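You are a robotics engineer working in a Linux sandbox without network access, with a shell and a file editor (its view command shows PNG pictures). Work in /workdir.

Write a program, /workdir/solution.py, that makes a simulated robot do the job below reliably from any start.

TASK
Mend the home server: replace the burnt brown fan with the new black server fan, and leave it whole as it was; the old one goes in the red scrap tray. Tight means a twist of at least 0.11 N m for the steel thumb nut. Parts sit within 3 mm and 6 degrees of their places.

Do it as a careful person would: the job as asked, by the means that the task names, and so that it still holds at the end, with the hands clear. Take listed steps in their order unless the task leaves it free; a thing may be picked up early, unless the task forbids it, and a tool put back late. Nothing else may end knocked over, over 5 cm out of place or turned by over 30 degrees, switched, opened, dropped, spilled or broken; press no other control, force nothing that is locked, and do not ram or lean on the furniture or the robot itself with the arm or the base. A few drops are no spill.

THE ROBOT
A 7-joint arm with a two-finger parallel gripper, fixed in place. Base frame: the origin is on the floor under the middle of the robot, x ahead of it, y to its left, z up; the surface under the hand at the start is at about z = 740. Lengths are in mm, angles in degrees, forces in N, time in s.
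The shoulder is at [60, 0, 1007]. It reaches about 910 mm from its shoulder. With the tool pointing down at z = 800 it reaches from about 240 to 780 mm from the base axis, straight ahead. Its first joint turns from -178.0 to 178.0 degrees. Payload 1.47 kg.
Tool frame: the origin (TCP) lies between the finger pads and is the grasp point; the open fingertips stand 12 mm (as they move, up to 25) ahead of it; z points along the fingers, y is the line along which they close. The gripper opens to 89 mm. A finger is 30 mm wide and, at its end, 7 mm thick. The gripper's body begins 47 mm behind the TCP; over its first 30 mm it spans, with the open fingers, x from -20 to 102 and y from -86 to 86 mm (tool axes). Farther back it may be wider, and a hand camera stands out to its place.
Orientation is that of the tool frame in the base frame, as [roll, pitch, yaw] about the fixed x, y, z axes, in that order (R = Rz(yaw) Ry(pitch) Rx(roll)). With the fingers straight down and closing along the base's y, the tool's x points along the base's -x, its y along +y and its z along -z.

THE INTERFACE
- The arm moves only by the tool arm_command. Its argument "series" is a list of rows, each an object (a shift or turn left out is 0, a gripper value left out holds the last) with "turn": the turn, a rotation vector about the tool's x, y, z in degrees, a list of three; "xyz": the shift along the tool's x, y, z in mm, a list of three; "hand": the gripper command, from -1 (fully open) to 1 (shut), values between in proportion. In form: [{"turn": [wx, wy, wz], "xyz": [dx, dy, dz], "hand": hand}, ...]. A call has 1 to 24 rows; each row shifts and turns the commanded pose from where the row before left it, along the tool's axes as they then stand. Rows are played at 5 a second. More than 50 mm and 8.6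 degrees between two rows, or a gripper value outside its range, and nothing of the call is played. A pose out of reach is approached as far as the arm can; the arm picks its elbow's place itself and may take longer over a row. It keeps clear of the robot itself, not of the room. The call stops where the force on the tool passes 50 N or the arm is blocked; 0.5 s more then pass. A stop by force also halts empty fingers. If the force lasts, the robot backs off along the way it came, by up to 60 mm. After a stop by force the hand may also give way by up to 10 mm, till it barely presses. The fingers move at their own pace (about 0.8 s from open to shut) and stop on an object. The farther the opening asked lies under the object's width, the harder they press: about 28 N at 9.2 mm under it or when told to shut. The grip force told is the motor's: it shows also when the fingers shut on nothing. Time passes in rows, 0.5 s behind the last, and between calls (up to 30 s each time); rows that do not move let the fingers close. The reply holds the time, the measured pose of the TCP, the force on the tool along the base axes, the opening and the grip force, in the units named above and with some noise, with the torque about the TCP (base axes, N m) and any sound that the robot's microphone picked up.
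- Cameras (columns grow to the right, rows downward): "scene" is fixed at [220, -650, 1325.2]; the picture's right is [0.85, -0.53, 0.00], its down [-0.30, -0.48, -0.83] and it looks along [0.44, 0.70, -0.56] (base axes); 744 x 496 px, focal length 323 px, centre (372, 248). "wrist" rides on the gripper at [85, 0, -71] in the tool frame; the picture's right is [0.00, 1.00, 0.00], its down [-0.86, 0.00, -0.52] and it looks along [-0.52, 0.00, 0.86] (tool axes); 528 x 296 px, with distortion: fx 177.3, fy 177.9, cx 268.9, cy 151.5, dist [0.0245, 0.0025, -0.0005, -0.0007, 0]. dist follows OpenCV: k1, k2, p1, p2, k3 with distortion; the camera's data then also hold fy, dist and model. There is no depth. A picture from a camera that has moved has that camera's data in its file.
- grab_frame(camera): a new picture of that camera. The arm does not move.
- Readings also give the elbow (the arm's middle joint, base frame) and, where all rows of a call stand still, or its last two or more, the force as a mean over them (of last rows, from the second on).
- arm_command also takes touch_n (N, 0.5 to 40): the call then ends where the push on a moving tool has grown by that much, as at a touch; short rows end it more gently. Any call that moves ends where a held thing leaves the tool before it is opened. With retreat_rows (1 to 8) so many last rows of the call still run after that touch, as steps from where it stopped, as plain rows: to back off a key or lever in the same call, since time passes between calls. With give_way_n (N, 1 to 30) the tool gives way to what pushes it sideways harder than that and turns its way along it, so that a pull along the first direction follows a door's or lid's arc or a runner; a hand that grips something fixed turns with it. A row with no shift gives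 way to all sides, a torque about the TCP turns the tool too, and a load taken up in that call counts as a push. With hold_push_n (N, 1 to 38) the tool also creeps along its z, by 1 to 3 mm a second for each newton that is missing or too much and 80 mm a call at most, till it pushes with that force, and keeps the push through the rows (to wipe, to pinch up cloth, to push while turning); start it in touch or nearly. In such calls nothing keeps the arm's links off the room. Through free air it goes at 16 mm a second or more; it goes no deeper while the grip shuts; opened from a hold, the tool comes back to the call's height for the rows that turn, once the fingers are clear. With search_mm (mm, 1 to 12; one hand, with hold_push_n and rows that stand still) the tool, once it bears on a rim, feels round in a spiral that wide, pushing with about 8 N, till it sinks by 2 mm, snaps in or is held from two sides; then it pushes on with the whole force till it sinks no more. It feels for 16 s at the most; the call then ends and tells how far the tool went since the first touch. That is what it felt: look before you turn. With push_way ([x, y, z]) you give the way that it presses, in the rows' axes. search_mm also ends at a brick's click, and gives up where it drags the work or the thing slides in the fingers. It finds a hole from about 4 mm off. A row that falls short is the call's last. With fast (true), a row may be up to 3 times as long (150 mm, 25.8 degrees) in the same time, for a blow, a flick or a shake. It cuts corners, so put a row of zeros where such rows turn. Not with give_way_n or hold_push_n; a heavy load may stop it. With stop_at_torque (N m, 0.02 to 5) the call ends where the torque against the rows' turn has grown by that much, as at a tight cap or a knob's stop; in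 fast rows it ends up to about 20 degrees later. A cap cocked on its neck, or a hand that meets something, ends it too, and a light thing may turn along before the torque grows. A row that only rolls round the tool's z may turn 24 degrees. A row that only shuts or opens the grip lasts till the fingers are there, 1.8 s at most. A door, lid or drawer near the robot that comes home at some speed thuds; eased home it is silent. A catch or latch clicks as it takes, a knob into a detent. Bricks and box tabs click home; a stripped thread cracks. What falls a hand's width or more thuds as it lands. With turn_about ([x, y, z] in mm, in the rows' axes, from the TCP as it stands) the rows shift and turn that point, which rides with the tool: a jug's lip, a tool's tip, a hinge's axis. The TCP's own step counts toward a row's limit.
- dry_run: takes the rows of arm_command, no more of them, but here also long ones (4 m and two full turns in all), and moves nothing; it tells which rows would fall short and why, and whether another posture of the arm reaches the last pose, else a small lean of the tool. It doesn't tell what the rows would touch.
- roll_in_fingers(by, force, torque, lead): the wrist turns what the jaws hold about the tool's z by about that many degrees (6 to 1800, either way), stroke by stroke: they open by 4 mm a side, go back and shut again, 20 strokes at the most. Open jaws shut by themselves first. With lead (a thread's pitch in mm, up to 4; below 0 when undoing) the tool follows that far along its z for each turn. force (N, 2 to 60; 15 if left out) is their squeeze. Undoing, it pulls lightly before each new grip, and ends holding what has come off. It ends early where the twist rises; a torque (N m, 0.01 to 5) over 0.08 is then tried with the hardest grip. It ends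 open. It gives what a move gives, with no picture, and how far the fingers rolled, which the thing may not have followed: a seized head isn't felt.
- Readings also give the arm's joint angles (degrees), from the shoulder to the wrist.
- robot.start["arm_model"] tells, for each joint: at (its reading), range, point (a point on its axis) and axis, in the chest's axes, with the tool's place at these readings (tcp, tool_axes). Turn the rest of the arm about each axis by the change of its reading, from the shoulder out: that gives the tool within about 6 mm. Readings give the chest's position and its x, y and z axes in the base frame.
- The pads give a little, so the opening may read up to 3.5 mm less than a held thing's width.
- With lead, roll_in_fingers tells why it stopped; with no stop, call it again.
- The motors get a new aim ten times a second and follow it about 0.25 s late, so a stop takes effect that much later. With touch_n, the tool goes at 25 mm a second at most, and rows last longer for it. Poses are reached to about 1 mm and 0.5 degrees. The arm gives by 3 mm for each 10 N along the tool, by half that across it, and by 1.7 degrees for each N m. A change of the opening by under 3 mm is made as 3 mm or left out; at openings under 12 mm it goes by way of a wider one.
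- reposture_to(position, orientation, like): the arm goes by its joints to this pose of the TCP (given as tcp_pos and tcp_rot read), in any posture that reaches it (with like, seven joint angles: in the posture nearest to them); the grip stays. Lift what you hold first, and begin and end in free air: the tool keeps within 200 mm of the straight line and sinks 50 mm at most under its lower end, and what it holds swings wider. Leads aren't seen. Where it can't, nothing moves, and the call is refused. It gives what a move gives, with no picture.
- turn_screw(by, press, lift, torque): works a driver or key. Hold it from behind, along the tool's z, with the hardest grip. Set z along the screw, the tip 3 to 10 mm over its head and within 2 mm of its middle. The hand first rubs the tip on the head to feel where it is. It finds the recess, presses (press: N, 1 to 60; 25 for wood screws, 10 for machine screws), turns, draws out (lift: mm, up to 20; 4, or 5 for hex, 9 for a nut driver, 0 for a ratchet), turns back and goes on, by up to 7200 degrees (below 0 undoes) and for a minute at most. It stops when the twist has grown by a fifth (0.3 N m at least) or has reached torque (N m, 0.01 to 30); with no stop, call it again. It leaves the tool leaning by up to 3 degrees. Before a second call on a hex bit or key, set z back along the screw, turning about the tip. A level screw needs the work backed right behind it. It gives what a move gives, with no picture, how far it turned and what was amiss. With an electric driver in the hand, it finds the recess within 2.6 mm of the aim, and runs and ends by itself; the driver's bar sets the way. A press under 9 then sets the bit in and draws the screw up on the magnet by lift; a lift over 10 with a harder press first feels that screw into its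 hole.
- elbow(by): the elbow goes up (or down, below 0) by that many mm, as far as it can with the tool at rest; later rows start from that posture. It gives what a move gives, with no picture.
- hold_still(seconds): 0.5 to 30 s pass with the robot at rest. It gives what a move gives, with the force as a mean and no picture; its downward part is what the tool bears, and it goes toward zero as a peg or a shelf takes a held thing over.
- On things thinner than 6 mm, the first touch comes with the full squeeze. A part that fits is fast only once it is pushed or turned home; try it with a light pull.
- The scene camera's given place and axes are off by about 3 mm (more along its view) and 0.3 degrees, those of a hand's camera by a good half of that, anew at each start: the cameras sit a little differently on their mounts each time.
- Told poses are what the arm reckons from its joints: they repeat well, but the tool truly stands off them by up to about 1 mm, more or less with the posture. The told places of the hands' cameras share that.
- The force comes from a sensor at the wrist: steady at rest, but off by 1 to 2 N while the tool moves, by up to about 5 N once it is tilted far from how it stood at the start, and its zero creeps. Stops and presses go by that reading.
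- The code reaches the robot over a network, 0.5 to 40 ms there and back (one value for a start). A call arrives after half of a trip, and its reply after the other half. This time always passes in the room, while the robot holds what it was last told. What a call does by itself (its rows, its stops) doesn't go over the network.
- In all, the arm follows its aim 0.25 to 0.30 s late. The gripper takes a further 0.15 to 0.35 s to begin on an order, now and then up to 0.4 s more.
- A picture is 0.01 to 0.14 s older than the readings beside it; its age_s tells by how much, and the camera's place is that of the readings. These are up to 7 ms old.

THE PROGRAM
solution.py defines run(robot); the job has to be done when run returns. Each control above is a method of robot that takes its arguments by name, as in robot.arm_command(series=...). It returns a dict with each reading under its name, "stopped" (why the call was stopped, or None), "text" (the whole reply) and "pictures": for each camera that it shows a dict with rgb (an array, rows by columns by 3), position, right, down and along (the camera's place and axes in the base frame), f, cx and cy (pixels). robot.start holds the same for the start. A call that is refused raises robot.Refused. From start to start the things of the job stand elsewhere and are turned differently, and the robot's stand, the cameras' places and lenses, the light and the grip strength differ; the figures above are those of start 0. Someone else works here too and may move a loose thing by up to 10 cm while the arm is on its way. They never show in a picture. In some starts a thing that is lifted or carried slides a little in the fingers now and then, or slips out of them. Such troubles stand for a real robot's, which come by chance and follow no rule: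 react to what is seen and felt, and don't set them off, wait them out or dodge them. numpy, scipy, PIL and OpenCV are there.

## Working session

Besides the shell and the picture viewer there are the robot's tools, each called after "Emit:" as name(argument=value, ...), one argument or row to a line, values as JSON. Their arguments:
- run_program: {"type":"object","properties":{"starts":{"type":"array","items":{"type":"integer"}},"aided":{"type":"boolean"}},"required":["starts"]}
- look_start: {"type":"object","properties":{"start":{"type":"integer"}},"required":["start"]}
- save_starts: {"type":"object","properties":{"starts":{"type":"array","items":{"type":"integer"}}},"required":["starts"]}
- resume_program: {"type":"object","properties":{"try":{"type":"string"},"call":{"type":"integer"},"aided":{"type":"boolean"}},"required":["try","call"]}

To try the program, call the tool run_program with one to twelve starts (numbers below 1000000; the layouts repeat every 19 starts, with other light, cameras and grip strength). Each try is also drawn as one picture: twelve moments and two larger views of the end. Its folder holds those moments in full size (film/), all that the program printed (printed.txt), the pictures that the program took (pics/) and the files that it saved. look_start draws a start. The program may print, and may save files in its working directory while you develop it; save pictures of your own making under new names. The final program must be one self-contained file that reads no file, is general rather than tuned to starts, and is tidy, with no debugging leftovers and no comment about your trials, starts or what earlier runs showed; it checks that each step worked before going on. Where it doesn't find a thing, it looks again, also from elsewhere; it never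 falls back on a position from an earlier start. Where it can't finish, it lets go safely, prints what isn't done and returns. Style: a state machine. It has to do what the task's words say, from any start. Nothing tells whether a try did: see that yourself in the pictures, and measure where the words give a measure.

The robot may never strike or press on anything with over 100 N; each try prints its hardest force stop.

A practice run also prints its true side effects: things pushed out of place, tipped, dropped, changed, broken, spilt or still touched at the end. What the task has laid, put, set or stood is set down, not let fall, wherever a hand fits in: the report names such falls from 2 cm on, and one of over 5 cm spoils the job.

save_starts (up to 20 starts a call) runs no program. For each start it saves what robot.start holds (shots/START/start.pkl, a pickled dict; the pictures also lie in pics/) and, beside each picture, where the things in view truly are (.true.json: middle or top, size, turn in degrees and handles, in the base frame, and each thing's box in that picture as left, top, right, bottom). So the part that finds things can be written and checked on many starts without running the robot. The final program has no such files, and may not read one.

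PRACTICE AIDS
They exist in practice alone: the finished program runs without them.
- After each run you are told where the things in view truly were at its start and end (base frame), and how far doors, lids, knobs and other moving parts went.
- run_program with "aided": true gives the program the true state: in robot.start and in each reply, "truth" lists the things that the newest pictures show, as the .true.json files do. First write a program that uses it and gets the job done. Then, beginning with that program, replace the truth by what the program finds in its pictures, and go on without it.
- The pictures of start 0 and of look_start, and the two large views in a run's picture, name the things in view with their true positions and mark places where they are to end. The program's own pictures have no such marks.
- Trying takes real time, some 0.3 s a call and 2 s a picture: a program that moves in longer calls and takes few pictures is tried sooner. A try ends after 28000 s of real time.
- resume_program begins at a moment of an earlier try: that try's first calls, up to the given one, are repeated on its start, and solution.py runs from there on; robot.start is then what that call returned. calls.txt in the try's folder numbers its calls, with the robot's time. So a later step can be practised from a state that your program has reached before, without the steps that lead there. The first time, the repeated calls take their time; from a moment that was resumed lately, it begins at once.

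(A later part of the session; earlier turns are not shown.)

```bash
cd /workdir; ls; ls dev dev/src; wc -l dev/src/*; cat dev/build.sh; cat dev/src/a_head.py dev/src/b_view.py
```

```text
__pycache__
dev
pics
runs
shots
solution.py
start0
summ.py
dev:
ana.py
base.py
build.sh
cal.pkl
cam.py
geom.py
nutview.py
sheet.py
shim.py
src
t_arrow.py
t_cal.py
t_common.py
t_find.py
t_srv.py
t_tab.py

dev/src:
a_head.py
b_view.py
c_find.py
d_table.py
e_arm.py
f_job.py
   88 dev/src/a_head.py
  121 dev/src/b_view.py
  157 dev/src/c_find.py
   85 dev/src/d_table.py
  194 dev/src/e_arm.py
  690 dev/src/f_job.py
 1335 total
#!/bin/sh
cd /workdir/dev
if [ "$1" = final ]; then cat src/*.py > ../solution.py; else cat src/*.py shim.py > ../solution.py; fi
python -m py_compile ../solution.py && wc -l ../solution.py
"""Replace the burnt fan of the home server: nuts off, bar off, fans swapped, bar on, nuts tight."""
from dataclasses import dataclass

import cv2
import numpy as np
from scipy.optimize import least_squares
from scipy.spatial.transform import Rotation

# The parts, in mm. Heights count from the table.
STUD_SPAN = 180.0
NUT_TOP = 60.5
NUT_HEIGHT = 13.0
NUT_WIDTH = 20.0
PITCH = 0.8
BAR_SEAT = 45.0
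BAR_SIZE = (204.0, 14.0)
BAR_PLATE = 3.0
HANDLE_WIDTH = 12.0
HANDLE_TOP = 17.0
FAN_SIZE = (40.0, 28.0)
FAN_HEIGHT = 40.0
FAN_SEAT = 5.0
FAN_SLOTS = (-52.0, 0.0, 52.0)
ARROW_OFFSET = 12.4
CASE_SIZE = (264.0, 213.0)
CASE_OFFSET = 21.0
TRAY_SIZE = (120.0, 100.0)
TRAY_FLOOR = 4.0
TRAY_RIM = 28.0

# The hand.
FULL_OPENING = 88.8
FINGER_TIP = 25.0
UP = np.array([0.0, 0.0, 1.0])


# ---------------------------------------------------------------- geometry

def wrap(angle, period=360.0):
    return (angle + period / 2) % period - period / 2


def heading(vector):
    return float(np.degrees(np.arctan2(vector[1], vector[0])))


def towards(angle):
    return np.array([np.cos(np.radians(angle)), np.sin(np.radians(angle))])


def at(point, z):
    return np.array([point[0], point[1], z], float)


def distance(a, b):
    return float(np.hypot(a[0] - b[0], a[1] - b[1]))


def pointing_down(facing, lean=0.0):
    """Tool axes: camera side towards `facing`, fingertips swung that way by `lean` degrees."""
    x = at(towards(facing), 0)
    upright = np.column_stack([x, np.cross(-UP, x), -UP])
    return upright @ Rotation.from_euler('y', lean, degrees=True).as_matrix()


class Frame:
    """A place and a direction on the table; u runs along the direction, v to its left."""

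    def __init__(self, origin, yaw=0.0):
        self.origin = np.array(origin[:2], float)
        self.yaw = float(yaw)
        self.axes = np.array([towards(yaw), towards(yaw + 90)])

    def point(self, u, v=0.0):
        return self.origin + np.multiply.outer(u, self.axes[0]) + np.multiply.outer(v, self.axes[1])

    def local(self, points):
        return (np.asarray(points)[..., :2] - self.origin) @ self.axes.T

    def moved(self, u, v=0.0, turn=0.0):
        return Frame(self.point(u, v), self.yaw + turn)

    def gap(self, points, size):
        """Distance of the points from a rectangle of this size round the origin."""
        outside = np.maximum(np.abs(self.local(points)) - np.divide(size, 2), 0)
        return np.linalg.norm(outside, axis=-1)


# ---------------------------------------------------------------- pictures

class View:
    """A picture and its camera; `mount` is the camera's turn and shift away from its told place."""

    def __init__(self, picture, mount=np.zeros(6)):
        self.picture = picture
        self.rgb = np.asarray(picture['rgb'])
        self.focal = np.array([picture['f'], picture.get('fy', picture['f'])], float)
        self.centre = np.array([picture['cx'], picture['cy']], float)
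        self.lens = np.array(picture.get('dist', np.zeros(5)), float)
        self.clear = np.ones(self.rgb.shape[:2], np.uint8)
        self.remount(mount)

    def remount(self, mount):
        told = np.array([self.picture['right'], self.picture['down'], self.picture['along']], float)
        self.axes = Rotation.from_rotvec(mount[:3], degrees=True).as_matrix() @ told
        self.position = np.asarray(self.picture['position'], float) + mount[3:] @ told

    def project(self, points):
        seen = (np.asarray(points, float) - self.position) @ self.axes.T
        depth = np.maximum(seen[..., 2], 1.0)
        x, y = seen[..., 0] / depth, seen[..., 1] / depth
        k1, k2, p1, p2, k3 = self.lens
        r = np.minimum(x * x + y * y, 9.0)
        gain = 1 + r * (k1 + r * (k2 + r * k3))
        bent = np.stack([x * gain + 2 * p1 * x * y + p2 * (r + 2 * x * x),
                         y * gain + 2 * p2 * x * y + p1 * (r + 2 * y * y)], -1)
        return np.clip(bent * self.focal + self.centre, -5000, 5000)

    def hide(self, corners):
        """Leaves out the part of the picture that a convex body covers."""
        outline = cv2.convexHull(np.round(self.project(corners)).astype(np.int32))
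        cv2.fillConvexPoly(self.clear, outline, 0)

    def hide_fingers(self, tcp, axes, opening):
        pad, tip = opening / 2, finger_tip(opening)
        for side in (-1, 1):
            finger = [(x, side * y, z) for x in (-17, 17)
                      for y, z in ((pad - 1, tip + 2), (pad + 10, tip + 2), (pad - 1, -20), (pad + 20, -20))]
            link = [(x, side * y, z) for x in (-20, 20)
                    for y, z in ((pad, tip - 38), (pad + 26, tip - 38), (min(pad, 20), -50), (pad + 52, -50))]
            self.hide(tcp + np.array(finger) @ axes.T)
            self.hide(tcp + np.array(link) @ axes.T)
        self.hide(tcp + np.array([(x, y, z) for x in (-20, 22) for y in (-86, 86) for z in (-44, -70)]) @ axes.T)


def finger_tip(opening):
    """How far the fingertips stand ahead of the TCP."""
    return float(np.interp(opening, (28, 45, 60, 89), (FINGER_TIP, 23.5, 21, 12)))


class Plan:
    """What a view shows of a level plane, as seen from straight above; columns run along u, rows along v."""

    def __init__(self, view, frame, z, half, step):
        self.frame, self.step = frame, step
        self.middle = np.round(np.broadcast_to(half, 2) / step).astype(int)
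        self.u, self.v = np.meshgrid(*[np.arange(-n, n + 1) * step for n in self.middle])
        self.xy = frame.point(self.u, self.v)
        pixels = view.project(np.dstack([self.xy, np.full(self.u.shape, z)])).astype(np.float32)
        self.rgb = cv2.remap(view.rgb, pixels, None, cv2.INTER_CUBIC,
                             borderMode=cv2.BORDER_REPLICATE).astype(np.float32)
        self.seen = cv2.remap(view.clear, pixels, None, cv2.INTER_NEAREST) > 0
        self.grey = self.rgb.mean(axis=2)

    def point(self, column, row):
        return self.frame.point((column - self.middle[0]) * self.step, (row - self.middle[1]) * self.step)

    def ring_mean(self, image, inner, outer):
        n = int(outer / self.step) + 1
        radius = np.hypot(*np.mgrid[-n:n + 1, -n:n + 1]) * self.step
        ring = np.clip(np.minimum(radius - inner, outer - radius) / self.step + 0.5, 0, 1)
        return cv2.filter2D(image.astype(np.float32), -1, (ring / ring.sum()).astype(np.float32))


def peak(score):
    """Column and row of the highest score, finer than a pixel, and that score."""
    row, column = np.unravel_index(np.argmax(score[1:-1, 1:-1]), np.subtract(score.shape, 2))
    near = score[row:row + 3, column:column + 3]
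    shifts = [np.clip((a - c) / min(2 * (a - 2 * b + c), -1e-9), -0.5, 0.5) for a, b, c in (near[1], near[:, 1])]
    return column + 1 + shifts[0], row + 1 + shifts[1], float(near[1, 1])


def find_nut(view, guess, z, within):
    """The middle of a nut's top face near the guess: an even, colourless disc round a dark hole."""
    step = 0.4 if within < 25 else 0.8
    plan = Plan(view, Frame(guess), z, within + 15, step)
    face = plan.ring_mean(plan.grey, 4.2, 8.2)
    unevenness = np.sqrt(np.maximum(plan.ring_mean(plan.grey ** 2, 4.2, 8.2) - face ** 2, 0))
    hole = face - plan.ring_mean(plan.grey, -1, 3.0)
    outline = np.sqrt(np.maximum(plan.ring_mean(plan.grey ** 2, 11.5, 14) + face ** 2
                                 - 2 * face * plan.ring_mean(plan.grey, 11.5, 14), 0))
    tint = plan.ring_mean(np.ptp(plan.rgb, axis=2), 4.2, 8.2)
    score = hole / (unevenness + 0.03 * face + 1)
    score *= (outline > 0.1 * face) & (tint < 0.33 * face) & (plan.ring_mean(plan.seen, -1, 7) > 0.99)
    score *= np.hypot(plan.u, plan.v) <= within
    column, row, best = peak(score)
    if best < 1.2:
        return None
    close = distance_map(plan, column, row) < 2.0
    column, row, _ = peak(cv2.GaussianBlur(hole, (0, 0), 0.8 / step) * close)
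    return plan.point(column, row)


def distance_map(plan, column, row):
    return np.hypot(plan.u - (column - plan.middle[0]) * plan.step, plan.v - (row - plan.middle[1]) * plan.step)


def calibrate(sightings, bar, z):
    """Fits the hand camera's mount and the bar's frame to sightings (picture, side, pixel) of the two nuts."""
    def misfit(values):
        frame = bar.moved(*values[6:])
        errors = [View(picture, values[:6]).project(at(frame.point(side * STUD_SPAN / 2), z)) - pixel
                  for picture, side, pixel in sightings]
        return np.concatenate([np.ravel(errors) / 0.4, values[:3] / 0.3, values[3:6] / (2, 2, 4)])

    fit = least_squares(misfit, np.zeros(9), loss='soft_l1', f_scale=2.0)
    return fit.x[:6], bar.moved(*fit.x[6:]), 0.4 * float(np.median(np.abs(fit.fun[:-6])))
```

```bash
cd /workdir; cat dev/src/c_find.py dev/src/d_table.py
```

```text
def blueness(rgb):
    red, green, blue = np.moveaxis(rgb, -1, 0)
    return np.clip((blue - np.maximum(red, 0.4 * red + 0.6 * green)) / (blue + 25) / 0.4 - 0.25, 0, 1)


def redness(rgb):
    red, green, blue = np.moveaxis(rgb, -1, 0)
    return np.clip((red - np.maximum(green, blue)) / (red + 15) / 0.25 - 0.8, 0, 1)


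def box(u, v, length, width):
    """Signed distance from a rectangle's outline, below zero inside."""
    return np.maximum(np.abs(u) - length / 2, np.abs(v) - width / 2)


def arrow_shape(u, v):
    across = np.abs(u - ARROW_OFFSET)
    shaft = box(across, v + 4.8, 4.2, 18.0)
    head = np.maximum(2.7 - v, 0.86 * across + 0.51 * (v - 13.4))
    return np.minimum(shaft, head), box(u - 2, v, 36, 27) < 0


def bar_shape(u, v):
    hole = 3.25 - np.hypot(np.abs(u) - STUD_SPAN / 2, v)
    return np.maximum(box(u, v, *BAR_SIZE), hole), (box(u, v, *BAR_SIZE) < 9) & (np.abs(u) > 20)


def bar_hole_shape(u, v):
    return np.maximum(np.abs(v) - BAR_SIZE[1] / 2, 3.25 - np.hypot(u, v)), box(u, v, 14, 12) < 0


def clamped_bar_shape(u, v):
    return box(u, v, STUD_SPAN - NUT_WIDTH, BAR_SIZE[1] + 2), box(u, v, 290, 70) < 0


def tray_shape(u, v):
    return box(u, v, *TRAY_SIZE), box(u, v, *TRAY_SIZE) < 25


def match(plan, image, shape, radius, turns, faint, allowed=True):
    """Where a shape, bright on dark, fits the image best: its frame and the correlation.

    `shape` gives the signed distance from its outline and the part of the plane that counts;
    a contrast as low as `faint` is marked down."""
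    n = int(radius / plan.step)
    grid = np.dstack(np.meshgrid(*[np.arange(-n, n + 1) * plan.step] * 2))
    seen = plan.seen.astype(np.float32)
    image = (image * seen).astype(np.float32)

    def total(values, weights):
        return cv2.filter2D(values, -1, weights.astype(np.float32), borderType=cv2.BORDER_CONSTANT)

    best, best_score = None, -1.0
    for turn in turns:
        outline, counts = shape(*np.moveaxis(Frame((0, 0), turn).local(grid), -1, 0))
        weight = counts / counts.sum()
        drawn = np.clip(0.5 - outline / (2 * plan.step), 0, 1)
        share = np.maximum(total(seen, weight), 0.05)
        mean, drawn_mean = total(image, weight) / share, total(seen, weight * drawn) / share
        spread = np.maximum(total(image ** 2, weight) / share - mean ** 2, 0)
        full_spread = np.sum(weight * drawn ** 2) - np.sum(weight * drawn) ** 2
        drawn_spread = np.maximum(total(seen, weight * drawn ** 2) / share - drawn_mean ** 2, 0.6 * full_spread)
        joint = total(image, weight * drawn) / share - mean * drawn_mean
        score = joint / np.sqrt((spread + faint ** 2) * drawn_spread) * np.minimum(share / 0.6, 1) * allowed
        column, row, top = peak(score)
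        if top > best_score:
            best, best_score = Frame(plan.point(column, row), plan.frame.yaw + turn), top
    return best, best_score


def find_shape(view, guess, z, within, turn_range, shape, radius, paint, faint, steps):
    """Matches a shape near a guessed frame, first roughly and then finely."""
    turn_step = min(np.degrees(2.5 * steps[0] / radius), 9.0)
    for step in steps:
        plan = Plan(view, guess, z, within + radius, step)
        turns = np.arange(-(turn_range // turn_step), turn_range // turn_step + 1) * turn_step
        guess, score = match(plan, paint(plan.rgb), shape, radius, turns, faint, np.hypot(plan.u, plan.v) <= within)
        within, turn_range, turn_step = 3 * step, min(turn_range, turn_step), turn_step / 5
    return guess, score


def brightness(rgb):
    return rgb.mean(axis=2)


def find_fan(view, guess, z, within, turn_range=180):
    """A fan by the white arrow on its top; the arrow points along the frame's v."""
    frame, score = find_shape(view, guess, z, within, turn_range, arrow_shape, 26, brightness, 10, (1.0, 0.4))
    top = Plan(view, frame.moved(-4), z, (9, 10), 1.0).grey
    arrow = Plan(view, frame.moved(ARROW_OFFSET), z, (1, 8), 1.0).grey
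    return frame if score > 0.68 and arrow.mean() > 2 * top.mean() else None


def find_bar(view, guess, z, within, turn_range=90):
    frame, score = find_shape(view, guess, z, within, turn_range, bar_shape, 114, blueness, 0.1, (2.0, 0.7))
    return frame if score > 0.7 else None


def find_tray(view, guess, z, within):
    frame, score = find_shape(view, guess, z, within, 90, tray_shape, 115, redness, 0.1, (5.0, 2.5))
    return frame if score > 0.7 else None


def find_clamped_bars(view, around, z, within, count):
    """The likeliest places of a blue bar between two nuts, best first, each with its score."""
    plan = Plan(view, Frame(around), z, within + 150, 5.0)
    allowed = np.hypot(plan.u, plan.v) <= within
    found = []
    for _ in range(count):
        rough, score = match(plan, blueness(plan.rgb), clamped_bar_shape, 150, range(-90, 90, 6), 0.05, allowed)
        if score < 0.45:
            break
        allowed &= rough.gap(plan.xy, (0, 0)) > 100
        found.append(find_shape(view, rough, z, 12, 6, clamped_bar_shape, 150, blueness, 0.05, (2.0,)))
    return sorted(found, key=lambda entry: -entry[1])


def texture(plan):
    """The fine pattern of a plan, free of its lighting."""
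    fine, broad = (cv2.GaussianBlur(plan.grey, (0, 0), width / plan.step) for width in (1.2 * plan.step, 8))
    return (fine - broad) / (broad + 20) * cv2.erode(plan.seen.astype(np.uint8), np.ones((9, 9)))


class Likeness:
    """The server's looks from one pose of the hand, by which it is found again as its parts come and go."""

    def __init__(self, view, frame, z):
        self.z = z
        self.patterns = {}
        for step in (2.5, 1.0):
            plan = Plan(view, frame, z, (135, 130), step)
            lasting = (box(plan.u, plan.v - CASE_OFFSET, *CASE_SIZE) < -4) & (np.abs(plan.v) > 24)
            self.patterns[step] = (texture(plan) * lasting).astype(np.float32)

    def best(self, view, guess, step, within, turns):
        pattern = self.patterns[step]
        found = []
        for turn in turns:
            plan = Plan(view, guess.moved(0, 0, turn), self.z, np.add((135, 130), within), step)
            image = texture(plan).astype(np.float32)
            energy = cv2.matchTemplate(image ** 2, (pattern != 0).astype(np.float32), cv2.TM_CCORR)
            score = cv2.matchTemplate(image, pattern, cv2.TM_CCORR) / np.sqrt((energy + 1) * np.sum(pattern ** 2))
            column, row, top = peak(score)
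            found.append((top, plan.point(column + pattern.shape[1] // 2, row + pattern.shape[0] // 2)))
        scores = np.array([top for top, _ in found])
        index, _, top = peak(np.tile(np.pad(scores, 1, 'reflect'), (3, 1)))
        return Frame(found[int(scores.argmax())][1], guess.yaw + np.interp(index - 1, range(len(turns)), turns)), top

    def find(self, view, guess):
        """The bar's frame as the view shows it, or None."""
        frame, score = self.best(view, guess, 1.0, 6, np.arange(-1.5, 1.6, 0.5))
        if score < 0.7:
            rough, _ = self.best(view, guess, 2.5, 130, np.arange(-40, 41, 2.5))
            frame, score = self.best(view, rough, 1.0, 8, np.arange(-2.5, 2.6, 0.5))
        return frame if score > 0.3 else None


def case_gap(server, points):
    return server.moved(0, CASE_OFFSET).gap(points, CASE_SIZE)


def commonest(colours):
    """The colour that most of the samples share, whatever their shade."""
    colours = colours[::len(colours) // 1000 + 1] + 1
    hues = colours / colours.sum(axis=1, keepdims=True)
    alike = np.linalg.norm(hues[:, None] - hues, axis=2) < 0.02
    return np.median(colours[alike[alike.sum(axis=1).argmax()]], axis=0)


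class Table:
    """A map of the table round the server: where it is bare, and where something tall stands on it."""
    STEP = 3.0

    def __init__(self, views, server, z):
        self.z, self.server, self.views = z, server, views
        self.plans = [Plan(view, Frame(server.origin), z, 600, self.STEP) for view in views]
        self.xy = self.plans[0].xy
        gap = case_gap(server, self.xy)
        beside = (gap > 30) & (gap < 110) & (np.abs(server.local(self.xy)[..., 1]) < 90)
        self.colour = commonest(np.concatenate([plan.rgb[beside & plan.seen & (redness(plan.rgb) < 0.2)]
                                                for plan in self.plans]))
        bare = np.any([self.shows_bare(plan) for plan in self.plans], axis=0) & (gap > 3)
        _, labels, stats, _ = cv2.connectedComponentsWithStats(opened(bare, 3))
        self.bare = (labels > 0) & (stats[labels, cv2.CC_STAT_AREA] * self.STEP ** 2 > 8000)
        top = np.zeros(self.bare.shape, np.uint8)
        cv2.fillConvexPoly(top, cv2.convexHull(cv2.findNonZero(self.bare.astype(np.uint8))), 1)
        self.top = top > 0
        red = np.any([redness(plan.rgb) > 0.5 for plan in self.plans], axis=0)
        self.tall = opened(self.top & ~self.bare & ~red & (gap > 25), 25) > 0

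    def shows_bare(self, plan):
        smooth = cv2.GaussianBlur(plan.rgb, (0, 0), 1.0) + 1
        light = smooth.sum(axis=2)
        hue = self.colour / self.colour.sum()
        tolerance = np.clip(0.45 * np.linalg.norm(hue - 1 / 3), 0.02, 0.045)
        same = np.linalg.norm(smooth / light[..., None] - hue, axis=2) < tolerance
        return plan.seen & same & (light > 0.4 * self.colour.sum())

    def room(self, free):
        return cv2.distanceTransform(free.astype(np.uint8), cv2.DIST_L2, 5) * self.STEP

    def read(self, image, points):
        cells = np.round(self.plans[0].frame.local(points) / self.STEP).astype(int) + self.plans[0].middle
        cells = np.clip(cells, 0, np.subtract(image.shape[::-1], 1))
        return image[cells[..., 1], cells[..., 0]]

    def headroom(self, point, facing):
        """How far the hand's body stays from anything tall."""
        body = Frame(point, facing).point(*np.meshgrid((-25, 40, 110), (-88, 0, 88)))
        return float(self.read(self.room(~self.tall), body).min())

    def patches(self, paint, size):
        """Middles of the patches of some paint that lie on the table outside the server, likeliest first."""
        found = []
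        where = self.top & ~self.tall & (case_gap(self.server, self.xy) > 5) & (self.room(self.bare) < 20)
        for plan in self.plans:
            painted = paint(plan) * (where & plan.seen)
            around = plan.ring_mean(self.shows_bare(plan), size + 10, size + 25)
            score = plan.ring_mean(painted, -1, size / 2) * np.minimum(around, 0.6)
            for _ in range(4):
                column, row, top = peak(score)
                if top > 0.1:
                    found.append((top, plan.point(column, row)))
                score[distance_map(plan, column, row) < size + 20] = 0
        places = []
        for _, point in sorted(found, key=lambda entry: -entry[0]):
            if all(distance(point, other) > 45 for other in places):
                places.append(point)
        return places

    def dark(self, plan):
        return plan.grey < 0.4 * self.colour.mean()

    def pale(self, plan):
        return ~self.shows_bare(plan) & ~self.dark(plan) & (np.ptp(plan.rgb, axis=2) < 0.3 * plan.grey)


def opened(mask, size):
    return cv2.morphologyEx(mask.astype(np.uint8), cv2.MORPH_OPEN,
                            cv2.getStructuringElement(cv2.MORPH_ELLIPSE, (size, size)))
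```

```bash
cd /workdir; cat dev/src/e_arm.py
```

```text
# ---------------------------------------------------------------- the arm

class Dropped(Exception):
    """The held thing has left the fingers."""


class Failed(Exception):
    """A step did not work; it may be tried again."""


class Hopeless(Exception):
    """The job cannot be finished."""


@dataclass
class Pose:
    point: np.ndarray
    z: float
    facing: float
    lean: float = 0.0

    @property
    def position(self):
        return at(self.point, self.z)

    @property
    def axes(self):
        return pointing_down(self.facing, self.lean)

    def at_height(self, z):
        return Pose(self.point, z, self.facing, self.lean)


class Arm:
    """Moves in the base frame, by keeping track of the commanded pose that the rows count from."""

    def __init__(self, robot):
        self.robot = robot
        self.reading = robot.start
        self.aim, self.aim_axes = self.position, self.axes
        self.held_width = None
        model = robot.start['arm_model']
        joints = np.array(model['point'], float)
        along = np.array(model['tool_axes'], float)[2]
        hand = np.array(model['tcp']) - joints[4]
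        self.shoulder = np.array(robot.start['chest position']) + joints[0] @ np.array(robot.start['chest axes'])
        self.span = np.linalg.norm(joints[3] - joints[1]) + np.linalg.norm(joints[4] - joints[3])
        self.hand_length = abs(hand @ along)
        self.hand_offset = np.linalg.norm(np.cross(hand, along))

    @property
    def position(self):
        return np.array(self.reading['tcp_pos'], float)

    @property
    def axes(self):
        return Rotation.from_euler('xyz', self.reading['tcp_rot'], degrees=True).as_matrix()

    @property
    def pose(self):
        """The commanded pose, without any sideways tilt."""
        facing = heading(self.aim_axes[:, 1]) + 90
        lean = np.degrees(np.arcsin(self.aim_axes[:2, 2] @ towards(facing)))
        return Pose(self.aim[:2], self.aim[2], facing, lean if abs(lean) > 4 else 0.0)

    @property
    def opening(self):
        return float(self.reading['grip_width'])

    def bearing(self, point):
        return heading(np.subtract(point[:2], self.shoulder[:2]))

    def radius(self, point):
        return distance(point, self.shoulder)

    def twist(self, point, facing):
        """How far the last joint stands from its middle."""
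        return wrap(facing - self.bearing(point))

    def reaches(self, pose, margin=8.0):
        along = pose.axes[:, 2]
        flange = pose.position - self.hand_length * along - self.shoulder
        across = flange - (flange @ along) * along
        wrist = flange - self.hand_offset * across / np.linalg.norm(across)
        return np.linalg.norm(wrist) < self.span - margin and self.radius(pose.point) > 300

    def leaning(self, point, heights, facing):
        """The most upright pose that reaches the point at all of these heights, or None."""
        outward = np.sign(np.cos(np.radians(self.twist(point, facing))))
        for lean in (0, 5, 10, 15, 20, 25, 30, 35):
            poses = [Pose(point, z, facing, outward * lean) for z in heights]
            if all(map(self.reaches, poses)) and poses[0].lean > -16:
                return poses[0]
        return None

    def play(self, way, opening=None, **limits):
        """Plays one call through the given places and axes of the tool; returns whether it was stopped."""
        start, rows = self.aim, []
        for position, axes in way:
            shift = np.round((position - self.aim) @ self.aim_axes, 1)
            turn = np.round(Rotation.from_matrix(self.aim_axes.T @ axes).as_rotvec(degrees=True), 1)
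            rows.append({'xyz': shift.tolist(), 'turn': turn.tolist()})
            self.aim = self.aim + self.aim_axes @ shift
            self.aim_axes = self.aim_axes @ Rotation.from_rotvec(turn, degrees=True).as_matrix()
        if opening is not None:
            rows[0]['hand'] = float(np.clip(1 - 2 * opening / FULL_OPENING, -1, 1))
        self.reading = self.robot.arm_command(series=rows, **limits)
        stopped = bool(self.reading['stopped'])
        line = self.aim - start
        if stopped and 'touch_n' in limits and line @ line > 1:
            self.aim = start + line * np.clip((self.position - start) @ line / (line @ line), 0, 1)
        elif stopped or 'hold_push_n' in limits:
            self.aim, self.aim_axes = self.position, self.axes
        pressing = np.linalg.norm(self.reading['force']) > 2
        if np.linalg.norm(self.aim - self.position) > (5.0 if pressing else 1.8):
            self.aim = self.position
        if Rotation.from_matrix(self.aim_axes.T @ self.axes).magnitude() > np.radians(2.0 if pressing else 0.8):
            self.aim_axes = self.axes
        if self.held_width and (self.opening < self.held_width - 5 or self.lost_hold()):
            self.held_width = None
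            raise Dropped
        return stopped

    def lost_hold(self):
        return any(word in str(self.reading['stopped']) for word in ('left', 'slip', 'lost', 'fell'))

    def way_through(self, poses, step):
        way, position, axes = [], self.aim, self.aim_axes
        for pose in poses:
            swing = (self.twist(pose.point, pose.facing) - self.twist(position, heading(axes[:, 1]) + 90)
                     + wrap(self.bearing(pose.point) - self.bearing(position)))
            swing = np.radians(swing) * UP
            tilt = (Rotation.from_rotvec(-swing) * Rotation.from_matrix(pose.axes @ axes.T)).as_rotvec()
            shift = pose.position - position
            turn = np.degrees(np.linalg.norm(swing) + np.linalg.norm(tilt))
            count = int(max(np.linalg.norm(shift) / step, turn / 8.2)) + 1
            for share in np.arange(1, count + 1) / count:
                turned = Rotation.from_rotvec(swing * share) * Rotation.from_rotvec(tilt * share)
                way.append((position + shift * share, turned.as_matrix() @ axes))
            position, axes = way[-1]
        return way + way[-1:]

    def move(self, *poses, step=35.0, opening=None):
        """Goes through free air by way of the poses."""
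        for _ in range(2):
            way = self.way_through(poses, step)
            while way:
                count = 20 if 24 < len(way) < 28 else 24
                if self.play(way[:count], opening):
                    raise Failed('the arm was stopped on its way: %s' % self.reading['stopped'])
                way = way[count:]
            if np.linalg.norm(self.position - poses[-1].position) < 1.8:
                return
            poses = poses[-1:]
        if np.linalg.norm(self.position - poses[-1].position) > 4:
            raise Failed('a pose is out of reach')

    def feel(self, z, force, step=1.5):
        """Goes straight down or up to a height; returns whether a touch of that force came first."""
        heights = np.linspace(self.aim[2], z, int(abs(z - self.aim[2]) / step) + 2)[1:]
        way = [(at(self.aim, height), self.aim_axes) for height in heights]
        return any(self.play(way[first:first + 24], touch_n=force) for first in range(0, len(way), 24))

    def feel_in(self, force):
        """Searches round the place of a touch till the held part sinks in."""
        self.play([(self.aim, self.aim_axes)] * 4, hold_push_n=force, search_mm=4)

    def roll(self, angle, sink=0.0, per_row=23.5, **limits):
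        """Turns about the tool's axis, clockwise from above; returns whether a limit stopped it."""
        count = int(abs(angle) / per_row) + 1
        return self.play([(self.aim + sink * share * self.aim_axes[:, 2],
                           self.aim_axes @ Rotation.from_euler('z', angle * share, degrees=True).as_matrix())
                          for share in np.arange(1, count + 1) / count], **limits)

    def weight(self):
        """The downward pull on the tool at rest."""
        self.reading = self.robot.hold_still(seconds=0.5)
        return -float(self.reading['force'][2])

    def set_fingers(self, opening):
        self.held_width = None
        self.play([(self.aim, self.aim_axes)], opening)

    def grip(self, width, light=False):
        """Shuts on a thing of this width; returns whether that is what the fingers met."""
        self.set_fingers(width - 6 if light else 0)
        return width - 4 < self.opening < width + 2

    def lift_elbow(self):
        """Brings the elbow back up when it has wandered far to one side."""
        if abs(self.reading['joint angles'][2]) > 45:
            self.reading = self.robot.elbow(by=100)
```

```bash
cd /workdir; sed -n 1,420p dev/src/f_job.py
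```

```text
# ---------------------------------------------------------------- the job

@dataclass(frozen=True)
class Kind:
    """How a kind of part is held: `hold` is the TCP's height over its underside, `mark` that of the face it is seen by."""
    width: float
    opening: float
    hold: float
    mark: float
    seat: float


NUT = Kind(NUT_WIDTH, 36, 27.0, NUT_HEIGHT, BAR_SEAT + BAR_PLATE)
BAR = Kind(HANDLE_WIDTH, 30, 30.0, BAR_PLATE, BAR_SEAT)
FAN = Kind(FAN_SIZE[1], 44, 45.0, FAN_HEIGHT, FAN_SEAT)

TRAVEL = 120.0
LOOK = 200.0
OVERVIEW = 345.0
STROKE = 200.0
STROKE_LEAD = PITCH * STROKE / 360
LOOSE_NUT_RISE = 5.0
SEATED_TORQUE = 0.12
TIGHT_TORQUE = 0.2
TRIES = 6


@dataclass(eq=False)
class Part:
    name: str
    kind: Kind
    place: str
    slot: float = 0.0
    frame: Frame = None
    offset: float = 0.0
    flipped: bool = False
    tight: bool = True
    misfits: int = 0


class Job:
    """The state machine: each state is a method that returns the next one."""

    def __init__(self, robot):
        self.robot = robot
        self.arm = Arm(robot)
        self.mount = np.zeros(6)
        self.table_z = 740.0
        self.server = self.table = self.tray = None
        self.stations = {}
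        self.air = 0.0
        self.nuts = [Part(name, NUT, 'server', side * STUD_SPAN / 2)
                     for name, side in (('left nut', -1), ('right nut', 1))]
        self.bar = Part('bar', BAR, 'server')
        self.old_fan = Part('burnt fan', FAN, 'server')
        self.new_fan = Part('new fan', FAN, 'lost')
        self.parts = [*self.nuts, self.bar, self.old_fan, self.new_fan]
        self.part = None

    def run(self):
        state, setbacks = self.find_server, {}
        while state:
            try:
                state = state()
            except (Dropped, Failed, self.robot.Refused) as trouble:
                key = (state.__name__, self.part)
                setbacks[key] = setbacks.get(key, 0) + 1
                print('%s: %s' % (state.__name__, 'the %s slipped' % self.part.name
                                  if isinstance(trouble, Dropped) else trouble))
                if isinstance(trouble, Dropped):
                    self.part.place, self.part.frame = 'lost', Frame(self.arm.position, self.arm.pose.facing)
                if state == self.give_up:
                    return
                state = self.recover if setbacks[key] < TRIES else self.give_up
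            except Hopeless as trouble:
                print(trouble)
                state = self.give_up

    # ------------------------------------------------------------ looking

    def z(self, height):
        return self.table_z + height

    def snap(self):
        view = View(self.robot.grab_frame(camera='wrist')['pictures']['wrist'], self.mount)
        view.hide_fingers(self.arm.position, self.arm.axes, self.arm.opening)
        if self.arm.held_width:
            length = BAR_SIZE[0] / 2 if self.part.kind is BAR else 22
            corners = [(x, y, z) for x in (-length, length) for y in np.array((-0.5, 0.5)) * (self.arm.opening + 5)
                       for z in (self.part.kind.hold + 5, self.part.kind.hold - self.part.kind.mark - 2)]
            view.hide(self.arm.position + np.array(corners) @ self.arm.axes.T)
        return view

    def look(self, pose, opening=None):
        self.travel(pose, opening)
        return self.snap()

    def travel(self, pose, opening=None):
        """Goes to a pose, over everything that stands on the table."""
        here, safe = self.arm.pose, self.z(TRAVEL)
        way = [pose]
        if distance(here.point, pose.point) > 12 or abs(wrap(here.facing - pose.facing)) > 12:
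            if here.z < safe - 1:
                self.arm.move(here.at_height(safe))
            if pose.z < safe - 1:
                way.insert(0, pose.at_height(safe))
        self.arm.move(*way, opening=opening)

    def overview(self, bearing, radius=560.0):
        point = self.arm.shoulder[:2] + min(radius, 620.0) * towards(bearing)
        return Pose(point, self.z(OVERVIEW), bearing, 20)

    def station(self, u, height=TRAVEL, turn=180):
        return Pose(self.server.point(u), self.z(height), self.server.yaw + turn)

    def high_station(self):
        return self.overview(self.arm.bearing(self.server.origin), self.arm.radius(self.server.origin) - 30)

    def locate(self, u, turn=180):
        """Hovers over a place on the bar's line and finds the server anew; returns the view from there."""
        for _ in range(5):
            view = self.look(self.station(u, turn=turn))
            found = self.stations[round(u), turn].find(view, self.server)
            if found is None:
                found = self.stations['high'].find(self.look(self.high_station()), self.server)
                if found is None:
                    raise Failed('the server is not where it was')
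                self.server = found
                continue
            settled = distance(found.point(u), self.server.point(u)) < 2 and abs(found.yaw - self.server.yaw) < 1
            self.server = found
            if settled:
                return view
        raise Failed('the server could not be located')

    def map_table(self):
        middle = self.high_station()
        self.travel(self.arm.pose.at_height(max(self.arm.pose.z, self.z(TRAVEL))), FULL_OPENING if not self.arm.held_width else None)
        swings = (22, 0, -22) if self.arm.bearing(self.arm.position) > middle.facing else (-22, 0, 22)
        views = [self.look(self.overview(middle.facing + swing, self.arm.radius(middle.point))) for swing in swings]
        self.table = Table(views, self.server, self.table_z)

    def spot(self, part, view, guess, within):
        """The frame of a part that stands on the table near the guess, or None."""
        z = self.z(part.kind.mark)
        if part.kind is FAN:
            frame = find_fan(view, guess, z, within)
        elif part.kind is BAR:
            frame = find_bar(view, guess, z, within)
        else:
            point = find_nut(view, guess.origin, z, within)
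            frame = None if point is None else Frame(point)
        if frame is None or case_gap(self.server, frame.origin) < 5:
            return None
        others = [other.frame.origin for other in self.parts
                  if other is not part and other.kind is part.kind and other.place in ('table', 'tray')]
        return None if any(distance(frame.origin, other) < 15 for other in others) else frame

    def lookout(self, point, height):
        """A pose from which the camera sees a place on the table well."""
        bearing = self.arm.bearing(point)
        present = self.arm.twist(self.arm.position, self.arm.pose.facing)
        choices = [self.arm.leaning(point, [self.z(height), self.z(TRAVEL)], bearing + twist)
                   for twist in sorted((-100, -50, 0, 50, 100), key=lambda twist: abs(twist - present))]
        choices = [pose for pose in choices if pose and self.table.headroom(point, pose.facing) > 0]
        return min(choices, key=lambda pose: abs(pose.lean)) if choices else None

    def seek(self, part):
        """Finds a part on the table: where it was last, then round there, then anywhere."""
        if part.frame is not None:
            pose = self.lookout(part.frame.origin, LOOK)
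            if pose:
                view = self.look(pose, FULL_OPENING)
                for within in (20, 120):
                    frame = self.spot(part, view, part.frame, within)
                    if frame:
                        return frame
        self.map_table()
        paint, size = {FAN: (self.table.dark, 36), NUT: (self.table.pale, 18),
                       BAR: (lambda plan: blueness(plan.rgb), 20)}[part.kind]
        within = 110 if part.kind is BAR else 50
        places = self.table.patches(paint, size)[:8]
        for point in places:
            for view in self.table.views:
                frame = self.spot(part, view, Frame(point), within)
                if frame:
                    return frame
        for point in places:
            pose = self.lookout(point, LOOK)
            frame = pose and self.spot(part, self.look(pose), Frame(point), within)
            if frame:
                return frame
        raise Failed('the %s is not to be seen' % part.name)

    def offset_in_hand(self, part, view):
        """How far the held part seems to sit along the tool's x, or None."""
        view = View(view.picture, self.mount)
        hand = Frame(self.arm.position, self.arm.pose.facing)
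        z = self.arm.position[2] - part.kind.hold + part.kind.mark
        if part.kind is NUT:
            point = find_nut(view, hand.origin, z, 10)
        elif part.kind is FAN:
            frame = find_fan(view, hand.moved(0, 0, 180 * part.flipped), z, 14, 0)
            point = frame and frame.origin
        else:
            frame, score = find_shape(view, hand.moved(STUD_SPAN / 2), z, 12, 0, bar_hole_shape, 10, blueness, 0.1, (0.4,))
            point = frame.point(-STUD_SPAN / 2) if score > 0.5 else None
        return None if point is None else float(hand.local(point)[0])

    # ------------------------------------------------------------ getting to know the scene

    def find_server(self):
        """Finds the blue bar between its nuts, and makes sure of it from a second viewpoint."""
        around, z = self.arm.shoulder[:2], self.z(BAR_SEAT + 8)
        sightings = [entry for picture in self.robot.start['pictures'].values()
                     for entry in find_clamped_bars(View(picture), around, z, 780, 2)]
        sightings = [frame for frame, _ in sorted(sightings, key=lambda entry: -entry[1])]
        first = self.arm.bearing(self.arm.position)
        bearings = [self.arm.bearing(frame.origin) for frame in sightings[:2]]
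        bearings += [first + swing for swing in (-35, 0, -70, 35, -100)]
        self.arm.move(self.arm.pose.at_height(max(self.arm.pose.z, self.z(OVERVIEW))), opening=FULL_OPENING)
        for bearing in bearings:
            pose = self.overview(bearing)
            found = find_clamped_bars(self.look(pose), pose.point, z, 350, 1)
            if not found or found[0][1] < 0.7:
                continue
            frame = found[0][0]
            second = self.look(self.overview(self.arm.bearing(frame.origin) + 12))
            again = find_clamped_bars(second, frame.origin, z, 30, 1)
            if again and again[0][1] > 0.75 and distance(again[0][0].origin, frame.origin) < 15:
                tangent = self.arm.bearing(frame.origin) - 90
                self.server = Frame(again[0][0].origin, tangent + wrap(again[0][0].yaw - tangent, 180))
                return self.calibrate
        raise Hopeless('The server is not to be seen.')

    def calibrate(self):
        """Views both nuts from all round and touches one; that fixes the camera's mount, the studs and the height."""
        left, right = (nut.slot for nut in self.nuts)
        sightings = []

        def sight(pose, within):
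            view = self.look(pose)
            points = [find_nut(view, self.server.point(u), self.z(NUT_TOP), within) for u in (left, right)]
            sightings.extend((view.picture, side, view.project(at(point, self.z(NUT_TOP))))
                             for side, point in zip((-1, 1), points) if point is not None)
            return view, points

        _, points = sight(self.station(0, TRAVEL + 40, 90), 22)
        if any(point is None for point in points) or abs(distance(*points) - STUD_SPAN) > 12:
            raise Failed('the two nuts are not to be seen')
        self.server = Frame(np.mean(points, axis=0), self.server.yaw + wrap(heading(points[1] - points[0]) - self.server.yaw))
        for u in (right, left):
            sight(self.station(u, turn=0), 12)
        views = {(round(u), turn): sight(self.station(u, turn=turn), 12)[0]
                 for u, turn in ((0, 0), (0, 180), (right, 180), (left, 180))}
        if len(sightings) < 8:
            raise Failed('the nuts were seen too seldom')
        self.mount, self.server, _ = calibrate(sightings, self.server, self.z(NUT_TOP))
        self.table_z = self.touch_top(left, NUT_TOP) - NUT_TOP
        self.mount, self.server, misfit = calibrate(sightings, self.server, self.z(NUT_TOP))
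        if misfit > 0.5:
            raise Failed('the views of the nuts disagree')
        for key, view in views.items():
            view.remount(self.mount)
            self.stations[key] = Likeness(view, self.server, self.z(30))
        self.map_table()
        self.stations['high'] = Likeness(self.table.views[1], self.server, self.z(30))
        return self.choose

    def touch_top(self, u, height):
        """The level of something on the bar's line, expected at that height, felt with the shut fingers."""
        facing = self.arm.pose.facing
        pose = Pose(self.server.point(u), self.z(height + FINGER_TIP + 14), facing)
        self.travel(pose.at_height(self.z(TRAVEL)), 0)
        self.arm.move(pose)
        if not self.arm.feel(pose.z - 24, 3):
            raise Failed('nothing was felt under the fingers')
        top = self.arm.position[2] - FINGER_TIP + 0.5
        self.arm.move(pose.at_height(self.z(TRAVEL)))
        return top

    # ------------------------------------------------------------ what comes next

    def choose(self):
        self.arm.lift_elbow()
        if self.part and self.part.place == 'hand':
            return self.use_for(self.part)
        if self.old_fan.place == 'server':
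            self.part = next(part for part in (*self.nuts, self.bar, self.old_fan) if part.place == 'server')
            return {NUT: self.undo_nut, BAR: self.lift_bar, FAN: self.pull_fan}[self.part.kind]
        for self.part in (self.old_fan, self.new_fan, self.bar, *self.nuts):
            if self.part.place in ('table', 'lost'):
                return self.fetch
            if not self.part.tight:
                return self.tighten_nut
        return self.inspect

    def use_for(self, part):
        if part is self.old_fan:
            return self.scrap_fan
        if self.old_fan.place == 'server' or part.misfits >= 2:
            part.misfits = 0
            return self.park
        return {NUT: self.fit_nut, BAR: self.fit_bar, FAN: self.fit_fan}[part.kind]

    def recover(self):
        """Gets the hand clear after a setback."""
        if not self.arm.held_width and self.arm.opening < 40:
            self.arm.set_fingers(self.arm.opening + 14)
        self.arm.move(self.arm.pose.at_height(max(self.arm.pose.z, self.z(TRAVEL))), step=15)
        if self.table is None:
            return self.find_server
        return self.choose

    # ------------------------------------------------------------ taking and leaving parts

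    def lower_round(self, pose, kind):
        """Lowers the open fingers round a part, ready to stop at a touch."""
        self.travel(pose.at_height(pose.z + 22), kind.opening)
        if self.arm.feel(pose.z, 6, step=4) and self.arm.position[2] > pose.z + 2.5:
            raise Failed('the fingers met something beside the %s' % self.part.name)

    def take(self, part):
        """Grips the part between the fingers and notes how it sits."""
        if not self.arm.grip(part.kind.width):
            raise Failed('the fingers did not close on the %s' % part.name)
        self.arm.held_width, part.place = part.kind.width, 'hand'
        part.offset = self.offset_in_hand(part, self.snap()) or 0.0

    def let_go(self, part, place):
        self.arm.set_fingers(part.kind.opening)
        part.place = place
        pose = self.arm.pose
        part.frame = Frame(pose.point, pose.facing).moved(part.offset, 0, 180 * part.flipped)
        self.arm.move(pose.at_height(self.z(TRAVEL)))

    def set_down(self, part, pose):
        """Lowers the held part till it stands, at about the pose's height."""
        self.travel(pose.at_height(pose.z + 20))
        if not self.arm.feel(pose.z - 6, 3, step=2):
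            raise Failed('the %s found nothing to stand on' % part.name)

    def parking(self, part):
        """The nearest pose over bare table with room for the held part and the fingers."""
        table, here = self.table, self.arm.pose
        free = table.bare & (case_gap(self.server, table.xy) > 5)
        if self.tray:
            free &= self.tray.gap(table.xy, TRAY_SIZE) > 5
        for other in self.parts:
            if other.place == 'table':
                free &= other.frame.gap(table.xy, BAR_SIZE if other.kind is BAR else (0, 0)) > 25
        room, headroom = table.room(free), table.room(~table.tall)
        points = table.xy[::3, ::3].reshape(-1, 2)
        radius = np.linalg.norm(points - self.arm.shoulder[:2], axis=1)
        points = points[(radius > 380) & (radius < 680) & (table.read(room, points) > 25)]
        half = BAR_SIZE[0] / 2 if part.kind is BAR else 10
        best = None
        for turn in (0, -15, 15, -30, 30, -45, 45, -60, 60, -75, 75, -90, 90):
            facing = here.facing + turn
            ends = points[:, None] + np.linspace(-half, half, 9)[:, None] * towards(facing)
            clearance = np.minimum(table.read(room, ends).min(axis=1), table.read(room, points) - 10)
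            twist = np.abs(wrap(facing - np.degrees(np.arctan2(*(points - self.arm.shoulder[:2]).T[::-1]))))
            cost = (np.linalg.norm(points - here.point, axis=1) + abs(turn) + 12 * np.maximum(42 - clearance, 0)
                    + 8 * np.maximum(twist - 110, 0) + 5 * np.maximum(140 - table.read(headroom, points), 0))
            cost[clearance < 15] = np.inf
            if len(cost) and cost.min() < (best[0] if best else np.inf):
                best = (cost.min(), Pose(points[cost.argmin()], self.z(part.kind.hold), facing, here.lean))
        if best is None:
            raise Hopeless('There is no room on the table for the %s.' % part.name)
        return best[1]

    def park(self):
        """Stands the held part on the table."""
        part = self.part
        for _ in range(4):
            pose = self.parking(part)
            view = self.look(pose.at_height(self.z(TRAVEL)))
            half = (BAR_SIZE[0] / 2 + 10 if part.kind is BAR else 28, 30)
            plan = Plan(view, Frame(pose.point, pose.facing), self.table_z, half, 2.0)
            taken = opened(plan.seen & ~self.table.shows_bare(plan), 5) > 0
            if not taken.any():
                break
            self.table.bare &= Frame(plan.xy[taken].mean(axis=0)).gap(self.table.xy, (0, 0)) > 45
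        self.set_down(part, pose)
        self.let_go(part, 'table')
        return self.choose

    def grasp_for(self, part):
        """The best pose for taking a part from the table, and whether it holds the part ready for fitting."""
        frame, kind = part.frame, part.kind
        bearing = self.arm.bearing(frame.origin)
        if kind is NUT:
            facings = [(bearing + twist, True) for twist in (100, 70, 35, 0, -35, -70, -100)]
        else:
            facings = [(frame.yaw + turn, turn % 180 == 0) for turn in ((0, 180, 90, 270) if kind is FAN else (0, 180))]
        best = None
        for order, (facing, ready) in enumerate(facings):
            pose = self.arm.leaning(frame.origin, [self.z(kind.hold), self.z(TRAVEL)], facing)
            twist = abs(self.arm.twist(frame.origin, facing))
            if pose is None or twist > 150:
                continue
            spread = kind.opening / 2 + (10 if ready else 16)
            fingers = Frame(frame.origin, facing).point(*np.meshgrid((-16, 0, 16), (-spread, spread)))
            cost = (order + 0.3 * max(twist - 100, 0) + 40 * (not ready or pose.lean != 0) + 2 * abs(pose.lean)
                    + 10 * max(6 - self.crowding(part, fingers), 0) + 5 * max(20 - self.table.headroom(frame.origin, facing), 0))
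            if best is None or cost < best[0]:
                best = (cost, pose, ready and pose.lean == 0)
        if best is None:
            raise Hopeless('The %s is out of reach.' % part.name)
        return best[1:]

    def crowding(self, part, points):
        """The least distance from the points to anything but this part."""
        gaps = [case_gap(self.server, points)]
        if self.tray:
            gaps.append(self.tray.gap(points, TRAY_SIZE))
        sizes = {NUT: (NUT_WIDTH, NUT_WIDTH), BAR: BAR_SIZE, FAN: FAN_SIZE}
        gaps += [other.frame.gap(points, sizes[other.kind]) for other in self.parts
                 if other is not part and other.place == 'table']
        return float(np.min(gaps))
```

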